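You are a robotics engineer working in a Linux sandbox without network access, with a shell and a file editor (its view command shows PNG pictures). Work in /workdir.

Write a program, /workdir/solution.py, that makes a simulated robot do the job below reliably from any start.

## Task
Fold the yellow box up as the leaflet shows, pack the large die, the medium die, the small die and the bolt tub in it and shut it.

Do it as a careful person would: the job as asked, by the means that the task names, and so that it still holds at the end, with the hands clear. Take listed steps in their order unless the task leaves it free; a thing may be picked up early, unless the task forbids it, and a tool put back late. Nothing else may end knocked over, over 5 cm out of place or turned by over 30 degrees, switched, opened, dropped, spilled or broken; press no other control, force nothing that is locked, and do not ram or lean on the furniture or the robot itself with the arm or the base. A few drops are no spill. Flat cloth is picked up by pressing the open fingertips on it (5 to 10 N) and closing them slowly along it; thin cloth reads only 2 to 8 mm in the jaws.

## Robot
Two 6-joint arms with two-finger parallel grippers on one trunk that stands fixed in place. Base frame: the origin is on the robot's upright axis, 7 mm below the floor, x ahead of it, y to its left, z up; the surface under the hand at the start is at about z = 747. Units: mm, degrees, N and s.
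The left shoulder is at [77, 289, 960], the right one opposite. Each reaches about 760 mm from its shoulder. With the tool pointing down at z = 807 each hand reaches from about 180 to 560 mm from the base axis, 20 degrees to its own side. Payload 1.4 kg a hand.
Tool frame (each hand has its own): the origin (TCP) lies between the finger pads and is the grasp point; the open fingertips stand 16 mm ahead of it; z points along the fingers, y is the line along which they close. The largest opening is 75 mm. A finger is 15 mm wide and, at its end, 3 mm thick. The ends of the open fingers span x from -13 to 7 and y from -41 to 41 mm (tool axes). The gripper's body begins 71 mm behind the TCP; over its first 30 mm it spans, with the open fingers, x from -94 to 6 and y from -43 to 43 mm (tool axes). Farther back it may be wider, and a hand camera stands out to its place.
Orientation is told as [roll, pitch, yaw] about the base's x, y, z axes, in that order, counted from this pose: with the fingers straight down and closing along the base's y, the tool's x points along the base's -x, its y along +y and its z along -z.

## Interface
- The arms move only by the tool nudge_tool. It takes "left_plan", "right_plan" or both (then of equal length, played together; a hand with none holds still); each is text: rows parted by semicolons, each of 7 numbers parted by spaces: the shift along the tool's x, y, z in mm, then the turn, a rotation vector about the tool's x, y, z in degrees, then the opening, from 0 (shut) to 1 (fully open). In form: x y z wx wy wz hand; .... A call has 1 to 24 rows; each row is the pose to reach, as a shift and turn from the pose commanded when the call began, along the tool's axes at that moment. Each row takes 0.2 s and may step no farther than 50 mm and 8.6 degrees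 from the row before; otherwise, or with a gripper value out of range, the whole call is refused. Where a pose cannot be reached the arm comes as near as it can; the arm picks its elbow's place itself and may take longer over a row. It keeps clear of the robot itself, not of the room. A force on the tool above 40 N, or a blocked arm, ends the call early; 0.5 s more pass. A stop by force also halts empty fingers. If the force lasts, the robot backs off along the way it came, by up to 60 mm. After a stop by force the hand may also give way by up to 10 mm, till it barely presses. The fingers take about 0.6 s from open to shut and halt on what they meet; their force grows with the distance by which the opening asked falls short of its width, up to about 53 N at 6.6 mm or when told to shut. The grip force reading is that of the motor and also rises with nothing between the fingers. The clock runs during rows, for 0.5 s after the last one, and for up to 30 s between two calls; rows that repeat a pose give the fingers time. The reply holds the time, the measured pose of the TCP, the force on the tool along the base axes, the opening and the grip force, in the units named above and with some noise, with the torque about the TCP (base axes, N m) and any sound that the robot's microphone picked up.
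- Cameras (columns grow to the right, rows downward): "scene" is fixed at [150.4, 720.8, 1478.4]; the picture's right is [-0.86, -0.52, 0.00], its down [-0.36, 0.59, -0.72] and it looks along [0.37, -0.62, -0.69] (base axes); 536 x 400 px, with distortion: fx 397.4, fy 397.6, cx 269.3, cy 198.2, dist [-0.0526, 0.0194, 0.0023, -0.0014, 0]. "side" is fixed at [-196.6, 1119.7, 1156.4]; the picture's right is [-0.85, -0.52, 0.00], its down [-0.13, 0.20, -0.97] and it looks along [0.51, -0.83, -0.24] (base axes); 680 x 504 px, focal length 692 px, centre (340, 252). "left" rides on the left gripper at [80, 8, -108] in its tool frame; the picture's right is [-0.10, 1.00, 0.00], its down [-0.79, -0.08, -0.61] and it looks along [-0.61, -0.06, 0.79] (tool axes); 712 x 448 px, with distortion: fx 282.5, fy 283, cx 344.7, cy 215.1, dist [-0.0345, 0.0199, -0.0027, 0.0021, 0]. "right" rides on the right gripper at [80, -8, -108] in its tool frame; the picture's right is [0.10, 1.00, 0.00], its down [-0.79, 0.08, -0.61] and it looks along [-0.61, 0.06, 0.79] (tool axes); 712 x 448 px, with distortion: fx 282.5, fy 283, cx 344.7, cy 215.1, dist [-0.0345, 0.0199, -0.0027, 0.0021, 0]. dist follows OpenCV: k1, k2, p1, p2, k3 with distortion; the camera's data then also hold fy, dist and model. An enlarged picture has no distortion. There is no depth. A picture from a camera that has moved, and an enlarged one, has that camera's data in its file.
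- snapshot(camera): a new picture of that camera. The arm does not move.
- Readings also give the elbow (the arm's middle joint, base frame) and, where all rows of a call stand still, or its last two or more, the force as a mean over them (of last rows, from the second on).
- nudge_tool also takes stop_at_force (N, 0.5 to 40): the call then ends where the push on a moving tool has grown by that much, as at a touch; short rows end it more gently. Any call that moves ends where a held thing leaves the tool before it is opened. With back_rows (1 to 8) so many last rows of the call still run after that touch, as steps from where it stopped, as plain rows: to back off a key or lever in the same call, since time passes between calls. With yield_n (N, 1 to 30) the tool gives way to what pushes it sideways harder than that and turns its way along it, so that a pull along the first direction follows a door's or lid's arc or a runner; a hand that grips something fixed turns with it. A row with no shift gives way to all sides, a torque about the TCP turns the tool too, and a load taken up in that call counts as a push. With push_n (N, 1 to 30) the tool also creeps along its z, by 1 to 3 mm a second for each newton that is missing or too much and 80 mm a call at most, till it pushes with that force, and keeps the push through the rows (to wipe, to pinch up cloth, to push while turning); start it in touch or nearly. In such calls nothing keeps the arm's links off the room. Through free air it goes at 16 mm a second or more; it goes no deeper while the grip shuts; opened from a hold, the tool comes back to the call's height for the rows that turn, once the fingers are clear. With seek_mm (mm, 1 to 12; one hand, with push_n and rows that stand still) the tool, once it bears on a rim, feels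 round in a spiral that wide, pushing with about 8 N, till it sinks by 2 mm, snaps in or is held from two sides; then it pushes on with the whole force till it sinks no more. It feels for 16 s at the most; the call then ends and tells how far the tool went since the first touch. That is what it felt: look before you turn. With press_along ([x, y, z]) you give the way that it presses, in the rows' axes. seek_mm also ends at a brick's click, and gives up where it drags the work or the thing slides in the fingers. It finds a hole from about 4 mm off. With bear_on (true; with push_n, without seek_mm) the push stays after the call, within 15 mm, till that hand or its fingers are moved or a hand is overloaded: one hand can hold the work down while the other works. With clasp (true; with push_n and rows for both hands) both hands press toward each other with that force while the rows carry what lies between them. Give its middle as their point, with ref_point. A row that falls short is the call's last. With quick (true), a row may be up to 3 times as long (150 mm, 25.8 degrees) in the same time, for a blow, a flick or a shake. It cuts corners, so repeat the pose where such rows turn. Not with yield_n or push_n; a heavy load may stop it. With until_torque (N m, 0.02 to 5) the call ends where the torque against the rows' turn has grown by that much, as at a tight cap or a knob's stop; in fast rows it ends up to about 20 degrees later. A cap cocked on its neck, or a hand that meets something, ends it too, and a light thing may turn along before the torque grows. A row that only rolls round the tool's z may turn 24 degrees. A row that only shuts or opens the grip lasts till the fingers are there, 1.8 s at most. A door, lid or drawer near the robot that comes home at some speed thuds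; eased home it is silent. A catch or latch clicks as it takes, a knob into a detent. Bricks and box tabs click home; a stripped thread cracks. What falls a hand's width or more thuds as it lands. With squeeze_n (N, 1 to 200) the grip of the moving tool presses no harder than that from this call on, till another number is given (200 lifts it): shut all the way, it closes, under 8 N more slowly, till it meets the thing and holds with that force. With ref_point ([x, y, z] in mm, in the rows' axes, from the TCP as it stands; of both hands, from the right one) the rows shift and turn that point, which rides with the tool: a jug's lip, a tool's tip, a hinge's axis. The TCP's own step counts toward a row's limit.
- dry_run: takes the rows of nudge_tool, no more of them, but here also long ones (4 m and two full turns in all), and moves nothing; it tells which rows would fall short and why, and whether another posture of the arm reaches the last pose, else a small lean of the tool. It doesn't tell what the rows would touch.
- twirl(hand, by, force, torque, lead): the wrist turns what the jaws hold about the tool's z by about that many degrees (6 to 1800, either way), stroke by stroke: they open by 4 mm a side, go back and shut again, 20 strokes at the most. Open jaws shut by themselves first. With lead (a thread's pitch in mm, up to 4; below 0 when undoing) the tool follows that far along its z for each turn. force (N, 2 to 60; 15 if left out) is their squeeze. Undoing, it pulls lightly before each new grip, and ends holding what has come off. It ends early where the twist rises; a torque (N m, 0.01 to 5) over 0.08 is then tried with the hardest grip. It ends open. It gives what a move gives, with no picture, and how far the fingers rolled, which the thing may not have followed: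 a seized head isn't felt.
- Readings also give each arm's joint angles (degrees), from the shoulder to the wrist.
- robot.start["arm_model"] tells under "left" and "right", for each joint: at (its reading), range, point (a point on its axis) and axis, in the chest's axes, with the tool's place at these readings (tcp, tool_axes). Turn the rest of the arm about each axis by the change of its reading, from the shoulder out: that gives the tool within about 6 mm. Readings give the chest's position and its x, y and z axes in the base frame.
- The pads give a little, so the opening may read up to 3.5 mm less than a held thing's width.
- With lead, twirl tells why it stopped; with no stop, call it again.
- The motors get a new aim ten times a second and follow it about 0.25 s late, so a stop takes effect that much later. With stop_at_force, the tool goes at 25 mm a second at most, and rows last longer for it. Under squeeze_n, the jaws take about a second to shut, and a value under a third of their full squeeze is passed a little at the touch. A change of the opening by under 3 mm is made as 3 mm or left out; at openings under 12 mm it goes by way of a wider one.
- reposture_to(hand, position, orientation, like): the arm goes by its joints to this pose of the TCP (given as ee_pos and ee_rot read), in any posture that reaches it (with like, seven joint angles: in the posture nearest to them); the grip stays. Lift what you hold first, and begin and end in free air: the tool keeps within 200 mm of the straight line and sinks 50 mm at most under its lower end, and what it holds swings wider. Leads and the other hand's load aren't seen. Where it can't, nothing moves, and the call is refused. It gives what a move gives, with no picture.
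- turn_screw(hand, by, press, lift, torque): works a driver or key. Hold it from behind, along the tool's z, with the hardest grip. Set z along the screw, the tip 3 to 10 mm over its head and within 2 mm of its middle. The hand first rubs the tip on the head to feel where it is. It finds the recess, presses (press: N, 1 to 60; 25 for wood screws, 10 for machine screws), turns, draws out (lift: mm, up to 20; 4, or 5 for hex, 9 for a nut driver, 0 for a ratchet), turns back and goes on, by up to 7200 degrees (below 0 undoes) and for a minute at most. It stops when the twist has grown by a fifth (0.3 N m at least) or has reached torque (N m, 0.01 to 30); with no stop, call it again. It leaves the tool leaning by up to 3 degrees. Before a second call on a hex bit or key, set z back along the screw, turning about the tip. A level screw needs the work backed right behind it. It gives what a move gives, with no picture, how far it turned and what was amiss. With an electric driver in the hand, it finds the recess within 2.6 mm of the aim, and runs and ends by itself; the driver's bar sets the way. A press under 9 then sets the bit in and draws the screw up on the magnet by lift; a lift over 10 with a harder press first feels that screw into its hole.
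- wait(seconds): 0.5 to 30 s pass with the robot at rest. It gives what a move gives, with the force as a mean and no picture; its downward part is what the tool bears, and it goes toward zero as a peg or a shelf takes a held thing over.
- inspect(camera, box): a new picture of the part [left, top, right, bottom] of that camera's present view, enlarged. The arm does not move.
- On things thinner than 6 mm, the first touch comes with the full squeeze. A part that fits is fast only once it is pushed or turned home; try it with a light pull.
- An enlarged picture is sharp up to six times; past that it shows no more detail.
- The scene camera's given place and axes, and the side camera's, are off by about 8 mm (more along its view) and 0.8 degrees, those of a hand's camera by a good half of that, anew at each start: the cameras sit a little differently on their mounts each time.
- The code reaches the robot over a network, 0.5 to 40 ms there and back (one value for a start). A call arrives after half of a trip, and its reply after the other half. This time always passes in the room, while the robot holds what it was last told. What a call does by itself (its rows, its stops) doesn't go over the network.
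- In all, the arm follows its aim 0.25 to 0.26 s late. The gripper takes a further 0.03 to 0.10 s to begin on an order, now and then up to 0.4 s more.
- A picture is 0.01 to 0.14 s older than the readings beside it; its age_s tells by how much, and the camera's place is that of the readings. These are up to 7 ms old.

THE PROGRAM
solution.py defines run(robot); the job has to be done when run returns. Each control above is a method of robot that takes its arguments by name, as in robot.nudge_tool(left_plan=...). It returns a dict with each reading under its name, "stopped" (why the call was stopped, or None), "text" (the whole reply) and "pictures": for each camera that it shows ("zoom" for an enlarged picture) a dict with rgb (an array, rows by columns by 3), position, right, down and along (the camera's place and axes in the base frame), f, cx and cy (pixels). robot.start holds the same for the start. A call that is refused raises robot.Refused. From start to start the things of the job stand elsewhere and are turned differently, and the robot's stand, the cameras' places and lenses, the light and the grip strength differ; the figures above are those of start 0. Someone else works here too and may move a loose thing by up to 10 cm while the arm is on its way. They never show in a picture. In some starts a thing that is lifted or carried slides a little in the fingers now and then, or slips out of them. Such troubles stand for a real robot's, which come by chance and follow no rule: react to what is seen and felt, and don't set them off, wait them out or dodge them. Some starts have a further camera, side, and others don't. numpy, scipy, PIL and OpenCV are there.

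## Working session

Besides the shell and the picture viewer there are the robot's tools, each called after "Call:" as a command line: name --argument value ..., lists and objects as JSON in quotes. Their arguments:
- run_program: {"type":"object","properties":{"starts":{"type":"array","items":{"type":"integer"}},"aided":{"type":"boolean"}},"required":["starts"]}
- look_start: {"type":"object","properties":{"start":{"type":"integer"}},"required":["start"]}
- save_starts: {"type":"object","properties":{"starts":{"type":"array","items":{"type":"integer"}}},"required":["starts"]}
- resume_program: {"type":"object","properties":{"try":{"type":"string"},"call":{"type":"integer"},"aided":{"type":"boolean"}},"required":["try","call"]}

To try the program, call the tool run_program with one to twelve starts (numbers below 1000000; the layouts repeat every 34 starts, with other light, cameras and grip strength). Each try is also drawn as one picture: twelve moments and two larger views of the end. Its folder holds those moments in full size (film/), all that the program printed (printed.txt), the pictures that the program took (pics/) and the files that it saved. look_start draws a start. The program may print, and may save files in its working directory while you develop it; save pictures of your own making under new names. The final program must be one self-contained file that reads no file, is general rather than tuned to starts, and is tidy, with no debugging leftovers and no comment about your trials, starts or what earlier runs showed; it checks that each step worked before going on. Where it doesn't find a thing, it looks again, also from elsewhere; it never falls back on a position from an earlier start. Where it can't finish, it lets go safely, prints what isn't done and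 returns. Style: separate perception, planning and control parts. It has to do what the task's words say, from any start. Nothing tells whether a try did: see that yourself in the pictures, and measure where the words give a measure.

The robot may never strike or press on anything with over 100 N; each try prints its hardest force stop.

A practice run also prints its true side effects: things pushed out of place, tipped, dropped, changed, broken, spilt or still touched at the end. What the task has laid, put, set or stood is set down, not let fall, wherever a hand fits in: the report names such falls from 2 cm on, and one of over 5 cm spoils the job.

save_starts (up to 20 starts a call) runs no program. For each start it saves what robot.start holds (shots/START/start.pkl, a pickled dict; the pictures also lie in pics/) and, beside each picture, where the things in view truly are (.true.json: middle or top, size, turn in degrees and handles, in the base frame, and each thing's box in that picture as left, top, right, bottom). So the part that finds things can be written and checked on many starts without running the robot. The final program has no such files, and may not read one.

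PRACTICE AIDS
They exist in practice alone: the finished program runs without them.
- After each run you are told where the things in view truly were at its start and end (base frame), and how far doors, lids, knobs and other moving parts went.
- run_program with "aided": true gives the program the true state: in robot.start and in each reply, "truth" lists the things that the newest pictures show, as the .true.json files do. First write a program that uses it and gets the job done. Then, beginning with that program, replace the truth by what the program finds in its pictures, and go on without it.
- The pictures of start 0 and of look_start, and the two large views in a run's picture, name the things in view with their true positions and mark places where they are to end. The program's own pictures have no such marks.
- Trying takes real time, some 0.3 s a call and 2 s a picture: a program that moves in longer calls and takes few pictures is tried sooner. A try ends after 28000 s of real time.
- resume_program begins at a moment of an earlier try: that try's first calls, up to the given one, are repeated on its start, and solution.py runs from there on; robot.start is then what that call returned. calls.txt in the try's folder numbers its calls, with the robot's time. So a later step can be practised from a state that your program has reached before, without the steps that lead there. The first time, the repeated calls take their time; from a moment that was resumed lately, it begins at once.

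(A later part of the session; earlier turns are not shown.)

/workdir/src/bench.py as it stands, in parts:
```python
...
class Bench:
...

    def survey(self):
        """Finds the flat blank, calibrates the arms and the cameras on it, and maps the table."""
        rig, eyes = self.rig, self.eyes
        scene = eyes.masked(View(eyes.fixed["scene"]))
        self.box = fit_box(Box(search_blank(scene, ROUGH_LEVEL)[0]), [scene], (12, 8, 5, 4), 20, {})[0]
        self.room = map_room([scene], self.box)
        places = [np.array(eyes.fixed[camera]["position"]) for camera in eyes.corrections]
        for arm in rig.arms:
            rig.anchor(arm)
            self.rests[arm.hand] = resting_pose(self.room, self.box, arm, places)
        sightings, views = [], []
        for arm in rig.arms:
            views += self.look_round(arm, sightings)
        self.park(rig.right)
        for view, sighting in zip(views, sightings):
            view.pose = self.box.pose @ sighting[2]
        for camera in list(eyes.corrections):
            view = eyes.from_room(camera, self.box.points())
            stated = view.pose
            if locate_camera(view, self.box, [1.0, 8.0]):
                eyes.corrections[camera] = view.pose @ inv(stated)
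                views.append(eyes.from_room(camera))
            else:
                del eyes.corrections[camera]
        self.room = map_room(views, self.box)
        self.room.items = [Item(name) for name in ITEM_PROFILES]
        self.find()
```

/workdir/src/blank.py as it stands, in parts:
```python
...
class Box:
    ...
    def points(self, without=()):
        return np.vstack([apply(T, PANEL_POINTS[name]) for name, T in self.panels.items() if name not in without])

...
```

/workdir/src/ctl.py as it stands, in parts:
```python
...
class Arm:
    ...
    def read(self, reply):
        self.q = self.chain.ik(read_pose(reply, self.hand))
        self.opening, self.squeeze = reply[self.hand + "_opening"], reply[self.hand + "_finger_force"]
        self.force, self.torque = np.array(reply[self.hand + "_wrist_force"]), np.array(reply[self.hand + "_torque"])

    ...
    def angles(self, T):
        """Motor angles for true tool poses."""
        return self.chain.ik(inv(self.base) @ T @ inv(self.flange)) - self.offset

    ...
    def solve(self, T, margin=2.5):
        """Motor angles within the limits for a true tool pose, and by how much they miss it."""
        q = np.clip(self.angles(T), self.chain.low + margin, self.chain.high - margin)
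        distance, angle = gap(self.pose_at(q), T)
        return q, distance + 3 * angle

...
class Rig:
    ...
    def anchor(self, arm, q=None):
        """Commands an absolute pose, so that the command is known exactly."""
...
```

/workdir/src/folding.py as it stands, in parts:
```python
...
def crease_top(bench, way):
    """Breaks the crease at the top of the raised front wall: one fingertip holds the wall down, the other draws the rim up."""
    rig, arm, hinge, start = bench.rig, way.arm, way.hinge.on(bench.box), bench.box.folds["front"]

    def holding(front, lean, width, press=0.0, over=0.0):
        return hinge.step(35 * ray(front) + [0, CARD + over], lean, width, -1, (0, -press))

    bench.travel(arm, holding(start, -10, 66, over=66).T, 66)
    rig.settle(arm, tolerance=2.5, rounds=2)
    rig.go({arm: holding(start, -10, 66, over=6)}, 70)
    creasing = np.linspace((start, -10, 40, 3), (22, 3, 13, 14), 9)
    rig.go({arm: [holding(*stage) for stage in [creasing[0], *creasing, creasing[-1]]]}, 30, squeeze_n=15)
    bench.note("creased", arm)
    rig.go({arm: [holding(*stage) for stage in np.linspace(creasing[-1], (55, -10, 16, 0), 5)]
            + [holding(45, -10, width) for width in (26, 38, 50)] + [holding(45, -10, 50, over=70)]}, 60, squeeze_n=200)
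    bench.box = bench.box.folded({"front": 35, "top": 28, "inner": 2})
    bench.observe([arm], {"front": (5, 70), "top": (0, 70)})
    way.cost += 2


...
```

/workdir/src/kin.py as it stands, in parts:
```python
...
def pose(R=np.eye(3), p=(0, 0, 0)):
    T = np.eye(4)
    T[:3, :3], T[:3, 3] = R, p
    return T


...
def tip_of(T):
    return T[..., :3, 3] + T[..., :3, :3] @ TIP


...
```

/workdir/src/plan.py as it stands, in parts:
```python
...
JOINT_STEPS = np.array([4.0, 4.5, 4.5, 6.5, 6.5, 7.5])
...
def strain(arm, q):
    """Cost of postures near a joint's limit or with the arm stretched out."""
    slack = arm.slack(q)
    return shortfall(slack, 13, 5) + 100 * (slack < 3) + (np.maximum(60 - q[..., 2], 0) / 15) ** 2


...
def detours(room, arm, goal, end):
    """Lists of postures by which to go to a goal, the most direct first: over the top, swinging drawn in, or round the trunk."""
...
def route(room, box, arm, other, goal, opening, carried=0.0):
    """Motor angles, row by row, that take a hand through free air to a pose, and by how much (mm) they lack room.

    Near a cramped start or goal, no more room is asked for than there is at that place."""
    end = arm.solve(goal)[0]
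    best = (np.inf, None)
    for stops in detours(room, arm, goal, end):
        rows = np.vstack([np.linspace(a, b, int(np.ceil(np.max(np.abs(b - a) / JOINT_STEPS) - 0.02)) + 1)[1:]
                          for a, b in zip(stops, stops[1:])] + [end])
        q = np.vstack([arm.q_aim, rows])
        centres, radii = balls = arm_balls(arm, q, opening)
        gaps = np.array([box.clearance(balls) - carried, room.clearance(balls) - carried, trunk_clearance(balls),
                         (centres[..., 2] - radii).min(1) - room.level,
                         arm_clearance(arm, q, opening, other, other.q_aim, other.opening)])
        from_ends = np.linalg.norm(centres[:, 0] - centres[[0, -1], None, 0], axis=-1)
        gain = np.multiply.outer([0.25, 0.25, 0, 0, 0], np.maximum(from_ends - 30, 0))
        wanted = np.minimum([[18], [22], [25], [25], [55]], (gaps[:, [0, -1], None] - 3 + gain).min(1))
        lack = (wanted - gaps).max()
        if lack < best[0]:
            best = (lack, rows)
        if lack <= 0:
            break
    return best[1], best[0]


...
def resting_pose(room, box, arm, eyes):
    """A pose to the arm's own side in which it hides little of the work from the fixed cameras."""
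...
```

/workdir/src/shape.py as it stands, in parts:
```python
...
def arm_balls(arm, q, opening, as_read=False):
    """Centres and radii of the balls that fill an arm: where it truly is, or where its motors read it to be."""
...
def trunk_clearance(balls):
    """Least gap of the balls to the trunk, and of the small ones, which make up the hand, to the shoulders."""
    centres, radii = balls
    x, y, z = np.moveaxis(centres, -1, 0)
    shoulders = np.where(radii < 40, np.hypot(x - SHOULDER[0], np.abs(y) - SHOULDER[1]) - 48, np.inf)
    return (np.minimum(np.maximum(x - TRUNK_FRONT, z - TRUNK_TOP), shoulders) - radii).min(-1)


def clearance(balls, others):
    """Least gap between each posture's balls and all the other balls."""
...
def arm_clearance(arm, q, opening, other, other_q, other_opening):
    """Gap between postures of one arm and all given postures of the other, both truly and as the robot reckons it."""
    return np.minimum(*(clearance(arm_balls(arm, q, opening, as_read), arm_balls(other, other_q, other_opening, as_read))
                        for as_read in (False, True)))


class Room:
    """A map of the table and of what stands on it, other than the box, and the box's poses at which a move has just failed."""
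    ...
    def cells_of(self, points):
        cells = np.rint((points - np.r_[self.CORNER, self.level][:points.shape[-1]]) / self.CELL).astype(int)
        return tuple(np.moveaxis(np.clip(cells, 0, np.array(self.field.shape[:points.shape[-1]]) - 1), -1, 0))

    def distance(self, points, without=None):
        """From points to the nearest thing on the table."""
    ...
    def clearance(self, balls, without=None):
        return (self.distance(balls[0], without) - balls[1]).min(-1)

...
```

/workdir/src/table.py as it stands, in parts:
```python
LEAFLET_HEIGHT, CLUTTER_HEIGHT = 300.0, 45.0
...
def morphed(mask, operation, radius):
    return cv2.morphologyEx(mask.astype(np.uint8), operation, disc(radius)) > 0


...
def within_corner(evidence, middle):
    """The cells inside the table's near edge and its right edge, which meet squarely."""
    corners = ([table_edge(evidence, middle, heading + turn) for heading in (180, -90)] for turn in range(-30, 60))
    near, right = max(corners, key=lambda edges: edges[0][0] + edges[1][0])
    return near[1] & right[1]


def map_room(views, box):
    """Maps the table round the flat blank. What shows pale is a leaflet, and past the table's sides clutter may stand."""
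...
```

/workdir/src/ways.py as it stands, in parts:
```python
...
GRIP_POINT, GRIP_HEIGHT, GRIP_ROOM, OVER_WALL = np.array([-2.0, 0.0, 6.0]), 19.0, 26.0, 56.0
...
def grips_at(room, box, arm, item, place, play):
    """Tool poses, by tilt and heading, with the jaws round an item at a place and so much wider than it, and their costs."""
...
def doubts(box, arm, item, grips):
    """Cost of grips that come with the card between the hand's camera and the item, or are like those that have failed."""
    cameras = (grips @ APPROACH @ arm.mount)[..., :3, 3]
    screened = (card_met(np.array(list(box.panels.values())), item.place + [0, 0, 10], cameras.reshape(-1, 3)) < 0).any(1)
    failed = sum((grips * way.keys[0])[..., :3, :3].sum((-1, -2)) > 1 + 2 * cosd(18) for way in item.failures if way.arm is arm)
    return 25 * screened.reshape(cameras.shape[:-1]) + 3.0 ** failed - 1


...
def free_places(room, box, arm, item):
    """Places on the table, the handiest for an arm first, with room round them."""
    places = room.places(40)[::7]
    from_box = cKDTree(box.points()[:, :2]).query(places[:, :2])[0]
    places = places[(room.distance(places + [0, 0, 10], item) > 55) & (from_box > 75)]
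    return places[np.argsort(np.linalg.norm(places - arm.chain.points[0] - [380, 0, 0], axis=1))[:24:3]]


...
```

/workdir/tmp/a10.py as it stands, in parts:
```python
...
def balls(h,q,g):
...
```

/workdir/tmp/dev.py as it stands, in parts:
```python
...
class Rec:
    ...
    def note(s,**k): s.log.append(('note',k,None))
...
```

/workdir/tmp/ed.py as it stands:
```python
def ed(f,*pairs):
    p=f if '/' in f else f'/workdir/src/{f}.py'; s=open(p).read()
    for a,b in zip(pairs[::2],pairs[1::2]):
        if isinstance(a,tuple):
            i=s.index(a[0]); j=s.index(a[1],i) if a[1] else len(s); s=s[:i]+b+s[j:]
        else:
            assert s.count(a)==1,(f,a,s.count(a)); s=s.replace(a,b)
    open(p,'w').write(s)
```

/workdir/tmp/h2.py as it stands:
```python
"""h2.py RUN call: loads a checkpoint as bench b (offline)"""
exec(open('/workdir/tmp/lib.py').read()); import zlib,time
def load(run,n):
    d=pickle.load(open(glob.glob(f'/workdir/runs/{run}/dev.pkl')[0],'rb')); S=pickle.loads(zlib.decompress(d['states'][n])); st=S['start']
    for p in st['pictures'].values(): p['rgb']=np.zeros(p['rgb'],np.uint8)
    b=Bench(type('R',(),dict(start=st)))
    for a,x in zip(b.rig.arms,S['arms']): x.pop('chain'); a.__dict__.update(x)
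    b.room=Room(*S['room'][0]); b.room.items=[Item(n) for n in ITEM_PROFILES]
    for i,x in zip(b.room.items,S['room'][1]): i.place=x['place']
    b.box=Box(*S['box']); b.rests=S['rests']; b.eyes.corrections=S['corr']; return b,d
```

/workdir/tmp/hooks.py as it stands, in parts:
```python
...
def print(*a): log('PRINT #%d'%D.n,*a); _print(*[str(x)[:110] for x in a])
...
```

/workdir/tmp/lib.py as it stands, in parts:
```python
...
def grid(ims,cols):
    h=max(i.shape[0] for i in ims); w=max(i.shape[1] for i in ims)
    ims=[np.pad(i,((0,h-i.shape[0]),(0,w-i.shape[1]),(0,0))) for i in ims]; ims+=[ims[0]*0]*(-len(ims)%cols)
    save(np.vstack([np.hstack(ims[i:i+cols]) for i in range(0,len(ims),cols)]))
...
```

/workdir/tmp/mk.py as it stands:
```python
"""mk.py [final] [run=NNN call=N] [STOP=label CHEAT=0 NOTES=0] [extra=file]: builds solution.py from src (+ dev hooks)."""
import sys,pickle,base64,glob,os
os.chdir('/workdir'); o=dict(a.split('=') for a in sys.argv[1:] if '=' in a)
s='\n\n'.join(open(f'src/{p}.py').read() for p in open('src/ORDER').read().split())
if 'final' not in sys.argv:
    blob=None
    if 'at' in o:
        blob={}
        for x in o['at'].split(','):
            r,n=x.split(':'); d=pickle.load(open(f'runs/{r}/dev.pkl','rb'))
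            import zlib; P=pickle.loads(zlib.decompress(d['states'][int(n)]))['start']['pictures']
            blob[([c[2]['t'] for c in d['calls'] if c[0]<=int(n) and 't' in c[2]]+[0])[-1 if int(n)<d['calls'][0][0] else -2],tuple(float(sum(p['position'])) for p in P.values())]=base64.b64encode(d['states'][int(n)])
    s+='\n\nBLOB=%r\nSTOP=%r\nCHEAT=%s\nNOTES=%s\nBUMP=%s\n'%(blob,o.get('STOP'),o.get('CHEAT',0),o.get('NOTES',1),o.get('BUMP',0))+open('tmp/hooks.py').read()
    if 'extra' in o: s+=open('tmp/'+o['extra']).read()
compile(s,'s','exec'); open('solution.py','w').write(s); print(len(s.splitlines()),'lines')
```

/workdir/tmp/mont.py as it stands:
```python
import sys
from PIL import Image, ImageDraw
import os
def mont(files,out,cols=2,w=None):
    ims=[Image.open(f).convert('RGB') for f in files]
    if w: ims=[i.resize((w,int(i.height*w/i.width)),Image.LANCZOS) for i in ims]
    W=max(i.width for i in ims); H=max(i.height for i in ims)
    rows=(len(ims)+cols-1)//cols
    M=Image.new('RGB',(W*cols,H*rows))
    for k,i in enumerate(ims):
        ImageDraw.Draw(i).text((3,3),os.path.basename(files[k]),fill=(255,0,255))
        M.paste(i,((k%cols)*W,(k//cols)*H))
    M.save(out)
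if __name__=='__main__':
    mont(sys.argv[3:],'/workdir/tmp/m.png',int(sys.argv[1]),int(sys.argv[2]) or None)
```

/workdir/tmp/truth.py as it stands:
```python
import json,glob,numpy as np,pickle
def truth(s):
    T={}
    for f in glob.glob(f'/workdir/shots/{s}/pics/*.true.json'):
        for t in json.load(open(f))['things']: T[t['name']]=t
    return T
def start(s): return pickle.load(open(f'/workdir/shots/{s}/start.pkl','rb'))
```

View /workdir/runs/145_start79/film.png

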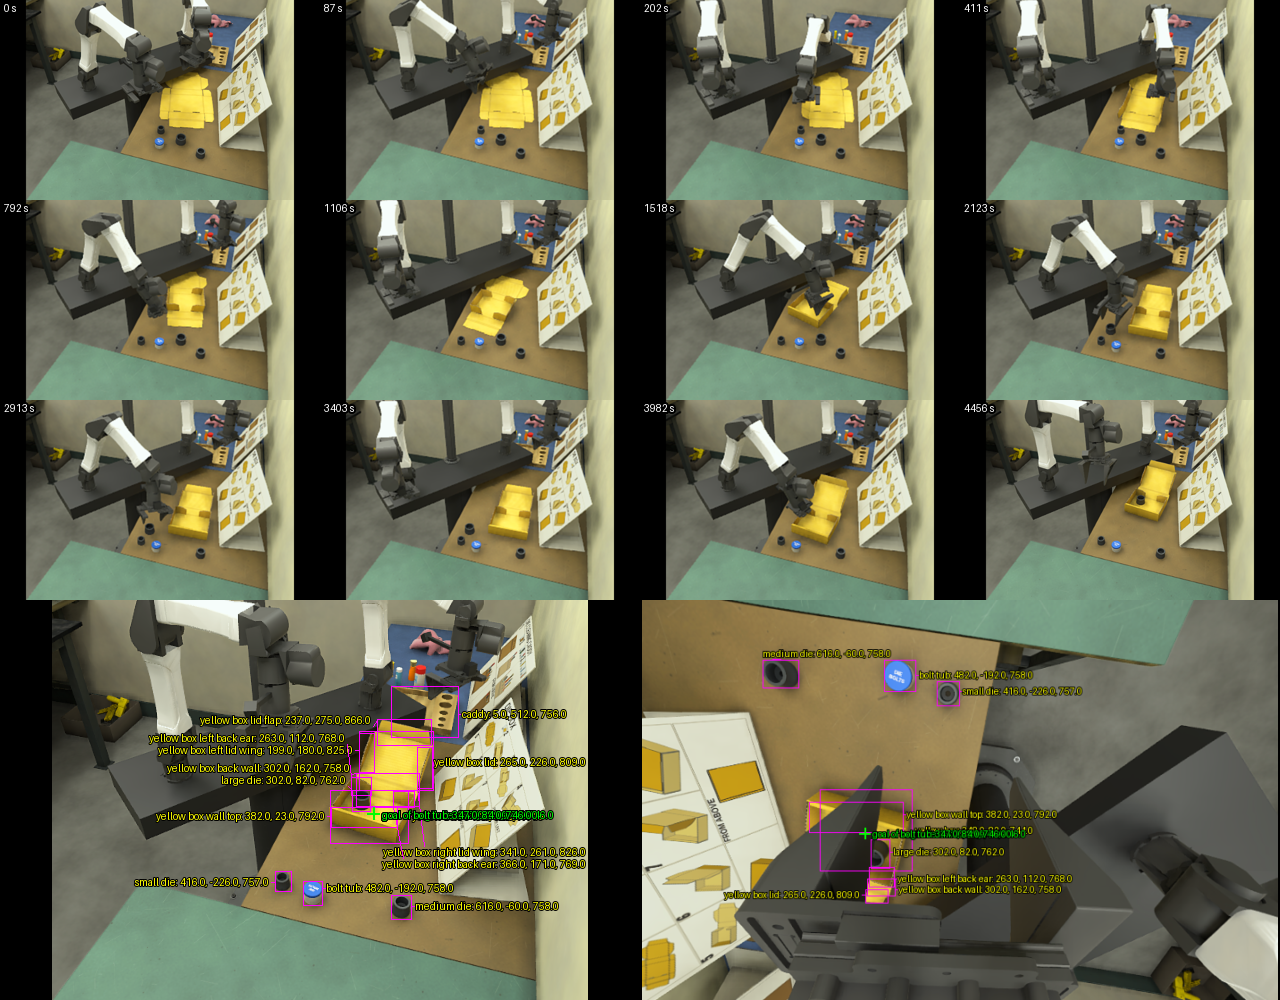

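```bash
cd /workdir && grep -v "find#" runs/145_start79/dev.txt | cut -c1-130 | sed -n '106,116p'; cat tmp/lib.py; cat > tmp/w.py <<'EOF'
exec(open('/workdir/tmp/h2.py').read())
d=pickle.load(open('runs/145_start79/dev.pkl','rb')); ks=sorted(d['states']); print(ks[-8:])
def show(b,arm,goal):
    room,box,other=b.room,b.box,b.other(arm); end=arm.solve(goal)[0]; print(arm.hand,'from',tip_of(arm.aim),'to',tip_of(goal))
    for stops in detours(room, arm, goal, end):
        rows = np.vstack([np.linspace(a, b, int(np.ceil(np.max(np.abs(b - a) / JOINT_STEPS) - 0.02)) + 1)[1:] for a, b in zip(stops, stops[1:])] + [end])
        q = np.vstack([arm.q_aim, rows]); centres, radii = balls = arm_balls(arm, q, 75)
        gaps = np.array([box.clearance(balls), room.clearance(balls), trunk_clearance(balls),(centres[..., 2] - radii).min(1) - room.level, arm_clearance(arm, q, 75, other, other.q_aim, other.opening)])
        k=gaps[1].argmin(); j=(room.distance(centres[k])-radii).argmin()
        print(len(q),gaps.min(1),gaps.argmin(1),centres[k,j],radii[j])
    print('ends',gaps[:,0],gaps[:,-1])
b,_=load('145_start79',ks[-1]); show(b,b.rig.right,b.rests['right'])
b,_=load('144_start79',864); it=b.room.items[1]
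for arm in b.rig.arms:
    P,c=grips_at(b.room,b.box,arm,it,it.place,GRIP_ROOM); print(arm.hand,c.min(1)); print((c+doubts(b.box,arm,it,P)).min(1))
    q=arm.angles(P); balls=arm_balls(arm,q,66); k=np.unravel_index(c.argmin(),c.shape); print(k,strain(arm,q)[k],b.room.clearance(balls,it)[k],b.box.clearance(balls)[k])
    j=(b.room.distance(balls[0][k],it)-balls[1]).argmin(); print(balls[0][k][j],balls[1][j])
print(free_places(b.room,b.box,b.rig.right,it))
S=pickle.loads(zlib.decompress(_['states'][864])); lv,tb,fx=S['room'][0]
im=np.dstack([tb*90,tb*90,np.clip(fx,0,255)]).astype(np.uint8)
for p in b.box.points(): im[b.room.cells_of(p[:2])]=(0,255,255)
for i in b.room.items: cv2.circle(im,b.room.cells_of(i.place[:2])[::-1],3,(255,255,255))
cv2.imwrite('tmp/m.png',cv2.resize(im[::-1,::-1],None,fx=3,fy=3,interpolation=0))
EOF
python tmp/w.py
```

```text
  see#1566 (344,81,30)  agree 0.96/350
#1566 t=4089 pack -
   move#1566 m L (612,-62)>(362,123) tilt 50 cost 93
   spot#1572 medium die shift [ 12.8 -10.   -1. ] like 0.40 err 18
PRINT #1572 Trying again: the medium die is not where it was
  see#1583 (344,81,30) back=35 lid=-0 agree 0.88/715
  examined#1583 front=90 top=90 inner=90 back=35 flap=53 ns=91 nfe=90 nbe=91 nw=95 fs=90 ffe=90 fbe=92 fw=90
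#1592 t=4166 pack -
   move#1592 m L (612,-62)>(362,124) tilt 50 cost 255
PRINT #1592 Trying again: the right hand has no free way
PRINT #1596 Trying again: the right hand has no free way
import json,pickle,glob,os,sys,time
from PIL import Image
for _f in open('/workdir/src/ORDER').read().split():
    exec(compile(open(f'/workdir/src/{_f}.py').read(),f'/workdir/src/{_f}.py','exec'))
sys.path.insert(0,'/workdir/tmp')
from truth import truth,start
from mont import mont
np.set_printoptions(precision=1,suppress=True,linewidth=200)
def loadpic(f):
    d=json.load(open(f[:-4]+'.json')); d['rgb']=np.array(Image.open(f).convert('RGB')); return d
def loadview(f): return View(loadpic(f))
def save(a,f='/workdir/tmp/m.png'): Image.fromarray(a).save(f)
def grid(ims,cols):
    h=max(i.shape[0] for i in ims); w=max(i.shape[1] for i in ims)
    ims=[np.pad(i,((0,h-i.shape[0]),(0,w-i.shape[1]),(0,0))) for i in ims]; ims+=[ims[0]*0]*(-len(ims)%cols)
    save(np.vstack([np.hstack(ims[i:i+cols]) for i in range(0,len(ims),cols)]))
class Fake:
    def __init__(s,st): s.start=st
def draw_room(room,v,tag='',boxes=()):
    g=np.dstack([Room.CELLS,np.full(Room.CELLS.shape[:2],room.level)]); p=v.project(g)
    o=(sample(v.rgb,p)*v.inside(p)[...,None]).astype(np.uint8)
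    o[room.heights>0]=o[room.heights>0]//2+np.uint8([120,0,0])
    o[(room.inset>0)&(room.inset<7)]=(0,255,255)
    for b in boxes:
        c=room.cells_of(apply(b.pose,RIM_POINT[RIM_BEYOND<0])[:,:2]); o[c]=(0,255,0)
    o=np.ascontiguousarray(o[::-1,::-1][10:,10:-30]); cv2.putText(o,str(tag),(3,18),0,.6,(255,255,0),2); return o
def draw_fit(v,box,w=None):
    o=v.rgb.copy(); o[v.hidden>0]=o[v.hidden>0]//2+np.uint8([0,0,50]); e=Edges(v,box,NAMES,3.)
    for p,f,off,b in zip(v.project(e.points),e.found,e.offset,e.backed): cv2.circle(o,tuple(np.rint(p).astype(int).tolist()),1,(0,255,0) if f and abs(off)<1.2 else (0,0,255) if b else (255,0,0),-1)
    return o if w is None else cv2.resize(o,(w,w*o.shape[0]//o.shape[1]),interpolation=cv2.INTER_AREA)
[1478, 1498, 1517, 1536, 1566, 1592, 1643, 1694]
right from [ 400.  -200.   820.2] to [ 230. -400.  932.]
17 [ 65.  -31.   57.   71.1 397.4] [ 0 12  0  0  0] [ 309.6 -363.1 1023.3] 28.0
17 [ 65.  -31.   57.   71.1 397.4] [ 0 12  0  0  0] [ 309.6 -363.1 1023.3] 28.0
19 [ 65.  -31.   57.   71.1 397.1] [ 0 14  0  0  1] [ 307.4 -362.5 1029. ] 28.0
28 [ 65.  -31.   53.3  71.1 397.1] [ 0 14 24  0  1] [ 372.6 -394.7  946.3] 28.0
28 [ 65.  -19.   50.7  71.1 395.1] [ 0 22  9  0 11] [ 289.8 -338.1 1047.7] 28.0
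23 [ 65.  -31.   57.   71.1 397.1] [ 0 14  0  0  1] [ 345.3 -380.9  999.3] 28.0
29 [ 65.  -22.5  57.   71.1 397.1] [ 0 14  0  0  1] [ 377.5 -384.1  985.5] 28.0
20 [ 65.  -25.   57.   71.1 396.4] [ 0 14  0  0  1] [ 314.6 -348.  1035.4] 28.0
29 [ 65.  -19.   56.9  71.1 396.4] [ 0 27 24  0  1] [ 271.7 -397.3 1047.7] 28.0
29 [ 65.  -19.   54.7  71.1 395.1] [ 0 23 12  0 12] [ 289.8 -338.1 1047.7] 28.0
24 [ 65.  -25.   57.   71.1 396.4] [ 0 16  0  0  1] [ 331.4 -384.9 1027.5] 28.0
30 [ 65.  -19.   57.   71.1 396.4] [ 0 28  0  0  1] [ 271.7 -397.3 1047.7] 28.0
26 [ 65.  -19.   57.   71.1 394.5] [ 0 24  0  0  2] [ 271.7 -397.3 1047.7] 28.0
35 [ 65.  -19.   57.   71.1 394.5] [ 0 33  0  0  2] [ 271.7 -397.3 1047.7] 28.0
35 [ 65.  -19.   54.7  71.1 394.5] [ 0 33 15  0  2] [ 271.7 -397.3 1047.7] 28.0
30 [ 65.  -19.   57.   71.1 394.5] [ 0 28  0  0  2] [ 271.7 -397.3 1047.7] 28.0
36 [ 65.  -19.   57.   71.1 394.5] [ 0 34  0  0  2] [ 271.7 -397.3 1047.7] 28.0
ends [ 65.   38.9  57.   71.1 397.4] [ 65.  -19.   57.  174.8 496.6]
left [   6.3  170.3  836.8  835.5  840.8  834.5  834.8  874.5  979.2 1065.5 1141.2]
[  19.1  170.3  836.8  835.5  840.8  834.5  834.8  874.5  979.2 1065.5 1141.2]
(np.int64(0), np.int64(33)) 0.05517431060526297 59.69939422607422 22.99097614328109
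[599.1  -3.5 799.9] 12.0
right [ 6745.8 11272.  20739.  21576.4 21575.6 21575.4 21575.6 15067.5 12673.5 10161.6 10706.3]
[ 6745.8 11272.  20739.  21576.4 21575.6 21575.4 21575.6 15067.5 12673.5 10161.6 10706.3]
(np.int64(0), np.int64(1)) 0.0 -33.30306148529053 2.12244051059146
[ 197.5 -231.4 1045.2] 45.0
[[ 522.  -132.   740.2]
 [ 546.  -126.   740.2]
 [ 558.  -114.   740.2]
 [ 576.  -102.   740.2]
 [ 324.   -84.   740.2]
 [ 600.   -96.   740.2]
 [ 606.   -96.   740.2]
 [ 294.   -66.   740.2]]
```

View /workdir/tmp/m.png

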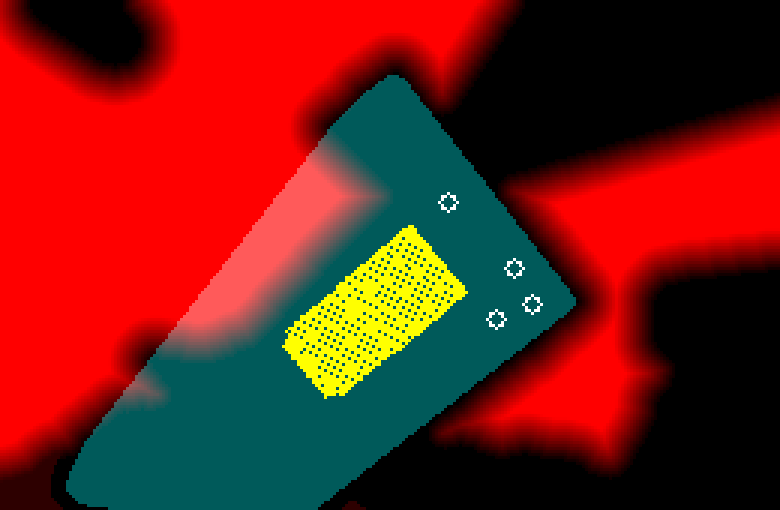

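```bash
cd /workdir && cat src/table.py; ls tmp/*.py | tr '\n' ' '; ls -d runs/*/ | wc -l; ls runs | tail -50 | tr '\n' ' '
```

```text
LEAFLET_HEIGHT, CLUTTER_HEIGHT = 300.0, 45.0


def tint(colours):
    """Two hue measures and the brightness of colours, each in units of what a table top varies by."""
    logs = np.log(colours + 6)
    return np.stack([logs[..., 0] - logs[..., 1], logs[..., 1] - logs[..., 2], logs.mean(-1)], -1) / [0.035, 0.045, 0.25]


def table_tint(view, box):
    """The commonest tint round the box, or None if the view shows too little of that."""
    cells = np.dstack([Room.CELLS, np.full(Room.CELLS.shape[:2], box.pose[2, 3])])[::2, ::2].reshape(-1, 3)
    away = cKDTree(box.points()[::3, :2]).query(cells[:, :2], distance_upper_bound=130)[0]
    colours = sample(view.smooth, view.project(cells[(away > 15) & (away < 120) & view.sees(cells)]))
    tints = tint(colours[(yellowness(colours) < 45) & (colours[:, 0] > 1.12 * colours[:, 2]) & (colours[:, 2] < 165)])
    if len(tints) < 30:
        return None
    alike = np.linalg.norm(tints[:, None] - tints, axis=-1) < 2
    return tints[alike[alike.sum(1).argmax()]].mean(0)


def disc(radius):
    size = 2 * int(radius / Room.CELL) + 1
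    return cv2.getStructuringElement(cv2.MORPH_ELLIPSE, (size, size))


def morphed(mask, operation, radius):
    return cv2.morphologyEx(mask.astype(np.uint8), operation, disc(radius)) > 0


def hull_of(mask):
    hull = np.zeros(mask.shape, np.uint8)
    if mask.any():
        cv2.fillConvexPoly(hull, cv2.convexHull(np.argwhere(mask)[:, ::-1].astype(np.int32)), 1)
    return hull > 0


def table_edge(evidence, middle, heading):
    """Where the evidence for table drops most on the way from its middle: by how much, and the cells on this side of it."""
    bins = np.clip((Room.CELLS - middle) @ [cosd(heading), sind(heading)] / Room.CELL, 0, 150).astype(int)
    drops = np.convolve(np.bincount(bins.ravel(), evidence.ravel(), 151)[1:-1], [-1, -2, -3, -4, 4, 3, 2, 1], "valid")
    return drops.max(), bins < drops.argmax() + 5


def within_corner(evidence, middle):
    """The cells inside the table's near edge and its right edge, which meet squarely."""
    corners = ([table_edge(evidence, middle, heading + turn) for heading in (180, -90)] for turn in range(-30, 60))
    near, right = max(corners, key=lambda edges: edges[0][0] + edges[1][0])
    return near[1] & right[1]


def map_room(views, box):
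    """Maps the table round the flat blank. What shows pale is a leaflet, and past the table's sides clutter may stand."""
    level = box.pose[2, 3]
    cells = np.dstack([Room.CELLS, np.full(Room.CELLS.shape[:2], level)])
    blank = cKDTree(box.points()[:, :2]).query(Room.CELLS, distance_upper_bound=30)[0]
    bare, pale, other = (np.zeros(blank.shape, int) for _ in range(3))
    for view in views:
        usual = table_tint(view, box)
        if usual is None:
            continue
        colours, seen = sample(view.smooth, view.project(cells)), view.sees(cells)
        unlike = cv2.blur(tint(colours) - usual, (2, 2))
        like = morphed(seen & (np.linalg.norm(unlike, axis=-1) < 2.8), cv2.MORPH_OPEN, 7)
        bare += like
        pale += morphed(seen & (unlike[..., 2] > 1.8) & (colours.min(-1) > 0.68 * colours.max(-1)), cv2.MORPH_OPEN, 7)
        other += seen & ~like
    labels = cv2.connectedComponents(((bare > 0) | (blank < 12)).astype(np.uint8), connectivity=4)[1]
    bare = (bare > 0) & (labels == labels[np.unravel_index(blank.argmin(), blank.shape)]) & (3 * bare >= other)
    table = hull_of(morphed(bare, cv2.MORPH_OPEN, 13) | (np.linalg.norm(Room.CELLS - box.pose[:2, 3], axis=-1) < 60))
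    sheets = morphed(morphed(pale > 0, cv2.MORPH_CLOSE, 50) & ~bare & (blank > 8), cv2.MORPH_OPEN, 32)
    evidence = np.where(bare, 1.0, -1.0 * (other > 0)) * (blank > 8) * ~sheets
    table &= within_corner(evidence, box.pose[:2, 3])
    fixtures = np.minimum(3 * Room.CELL * distance_transform_edt(sheets), LEAFLET_HEIGHT)
    clutter = ~morphed(table, cv2.MORPH_DILATE, 30) & (blank > 25) & (apply(inv(box.pose), cells)[..., 1] > 250)
    return Room(level, table, np.maximum(fixtures, clutter * CLUTTER_HEIGHT))
203
129_start44 130_start37 130_start40 130_start48 130_start52 130_start61 130_start64 131_start37 132_start68 132_start70 132_start72 132_start73 132_start75 132_start76 132_start77 132_start78 132_start79 132_start80 133_start72 134_start80 135_start74 135_start79 135_start81 135_start82 135_start83 135_start84 135_start85 135_start86 135_start87 135_start88 136_start81 137_start82 138_start84 139_start81 140_start81 141_start81 142_start81 143_start81 144_start79 144_start81 144_start83 144_start89 144_start90 144_start91 144_start92 144_start93 144_start94 144_start95 145_start79 146_start90 
```

```bash
cd /workdir && cat tmp/rm.py; cat > tmp/w.py <<'EOF'
exec(open('/workdir/tmp/h2.py').read())
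ims=[]
for r in sorted(glob.glob('runs/13[025]_*')+glob.glob('runs/144_*')+glob.glob('runs/129_*')):
    try:
        d=pickle.load(open(r+'/dev.pkl','rb')); S=pickle.loads(zlib.decompress(d['states'][min(d['states'])])); lv,tb,fx=S['room'][0]
    except Exception as e: print(r,e); continue
    im=np.dstack([tb*90,tb*90,np.clip(fx,0,255)]).astype(np.uint8)[::-1,::-1].copy()
    cv2.putText(im,r[5:8]+'/'+r.split('start')[1],(2,165),0,.45,(255,255,255)); ims.append(im[...,::-1])
grid(ims,6)
EOF
python tmp/w.py
```

```text
"""rm.py RUN...: room maps, recomputed"""
__name__='x'; exec(open('/workdir/tmp/tt.py').read()); ims=[]
for r in sorted(sum((glob.glob('/workdir/runs/'+a+'*') for a in sys.argv[1:]),[])):
    records(r); o=[o for o in DEV[r]['obs'] if 'survey' in o][-1]; V=views_of(r,o,'survey'); room=map_room(V,Box(o['pose'])); v=[v for v in V if v.width==536][0]
    cells=np.dstack([Room.CELLS,np.full(Room.CELLS.shape[:2],room.level)]); im=np.clip(sample(v.smooth,v.project(cells))*1.5*v.sees(cells)[...,None],0,255).astype(np.uint8)
    im[(room.inset>0)&(room.inset<7)]=(0,255,0); f=room.field[...,0]; im[(f>0)&(f<6)]=(255,0,0); ims.append(cv2.resize(im[::-1,::-1],None,fx=1.15,fy=1.15))
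grid(ims,4)
runs/132_start79 min() iterable argument is empty
```

View /workdir/tmp/m.png

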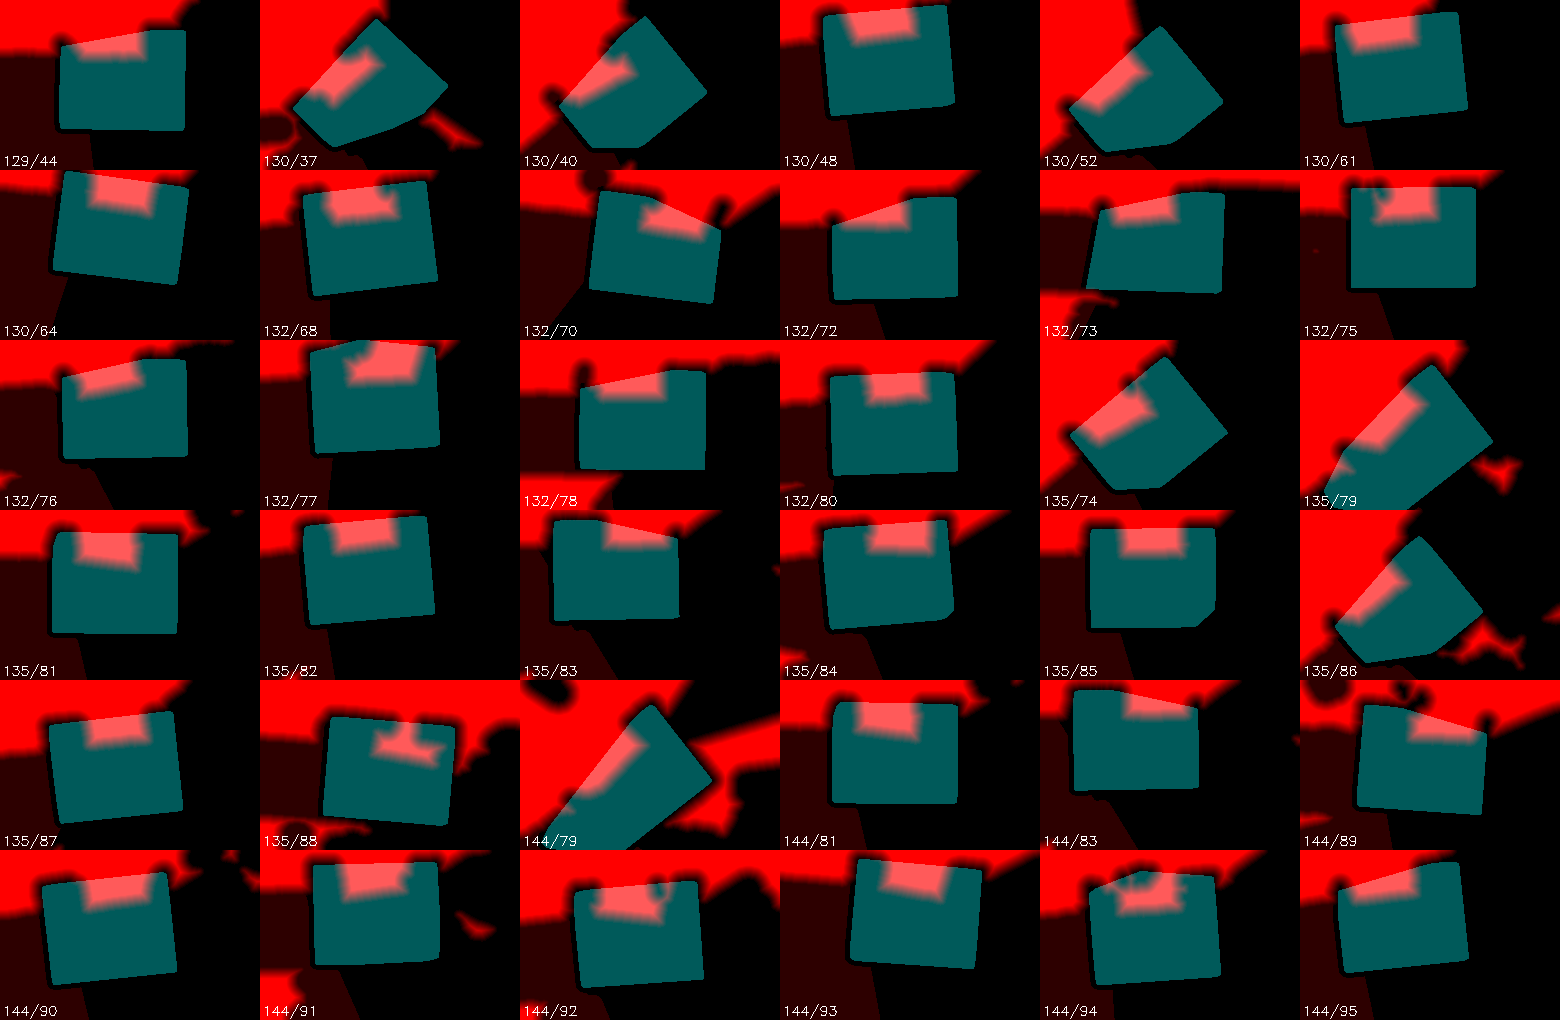

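```bash
cd /workdir && cat > tmp/e.py <<'EOF'
exec(open('tmp/ed.py').read())
ed('table','''    table &= within_corner(evidence, box.pose[:2, 3])
    fixtures = np.minimum(3 * Room.CELL * distance_transform_edt(sheets), LEAFLET_HEIGHT)
''','''    corner = within_corner(evidence, box.pose[:2, 3])
    table &= corner
    fixtures = np.minimum(3 * Room.CELL * distance_transform_edt(morphed(sheets & corner, cv2.MORPH_OPEN, 32)), LEAFLET_HEIGHT)
''')
ed('plan','[0.25, 0.25, 0, 0, 0]','[0.25, 0, 0, 0, 0]','Near a cramped start or goal, no more room is asked for than there is at that place.','No more room is asked for than the start and the goal have; to the box, more the farther the hand is from them.')
ed('bench','''        places = [np.array(eyes.fixed[camera]["position"]) for camera in eyes.corrections]
        for arm in rig.arms:
            rig.anchor(arm)
            self.rests[arm.hand] = resting_pose(self.room, self.box, arm, places)
''','''        for arm in rig.arms:
            rig.anchor(arm)
''','        self.room = map_room([scene], self.box)\n','        self.chart([scene])\n','        self.room = map_room(views, self.box)\n','        self.chart(views)\n',
'''    def survey(self):''','''    def chart(self, views):
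        """Maps the table from these views, and picks the places where the arms rest."""
        self.room = map_room(views, self.box)
        places = [np.array(self.eyes.fixed[camera]["position"]) for camera in self.eyes.corrections]
        self.rests = {arm.hand: resting_pose(self.room, self.box, arm, places) for arm in self.rig.arms}

    def survey(self):''')
EOF
python tmp/e.py; python tmp/rm.py 144_start79 135_start86 135_start88 132_start78 130_start37 144_start89 132_start70 144_start83
```

```text
(no output)
```

View /workdir/tmp/m.png

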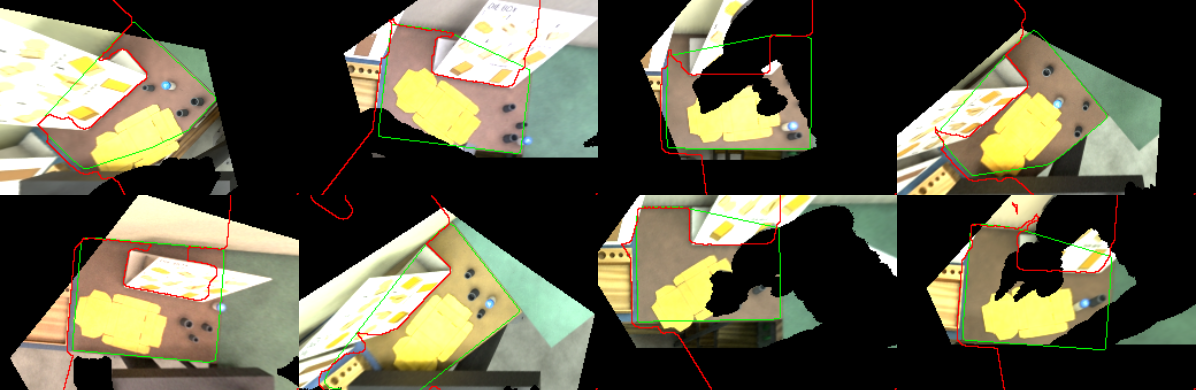

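```bash
cd /workdir && python - <<'EOF'
s=open('tmp/mk.py').read()
if 'bench.note' not in s:
    s=s.replace("if 'final' not in sys.argv:","if 'final' in sys.argv: s=''.join(l for l in s.splitlines(True) if 'bench.note(' not in l)\nelse:"); open('tmp/mk.py','w').write(s)
EOF
python tmp/mk.py NOTES=0
```

```text
2691 lines
```

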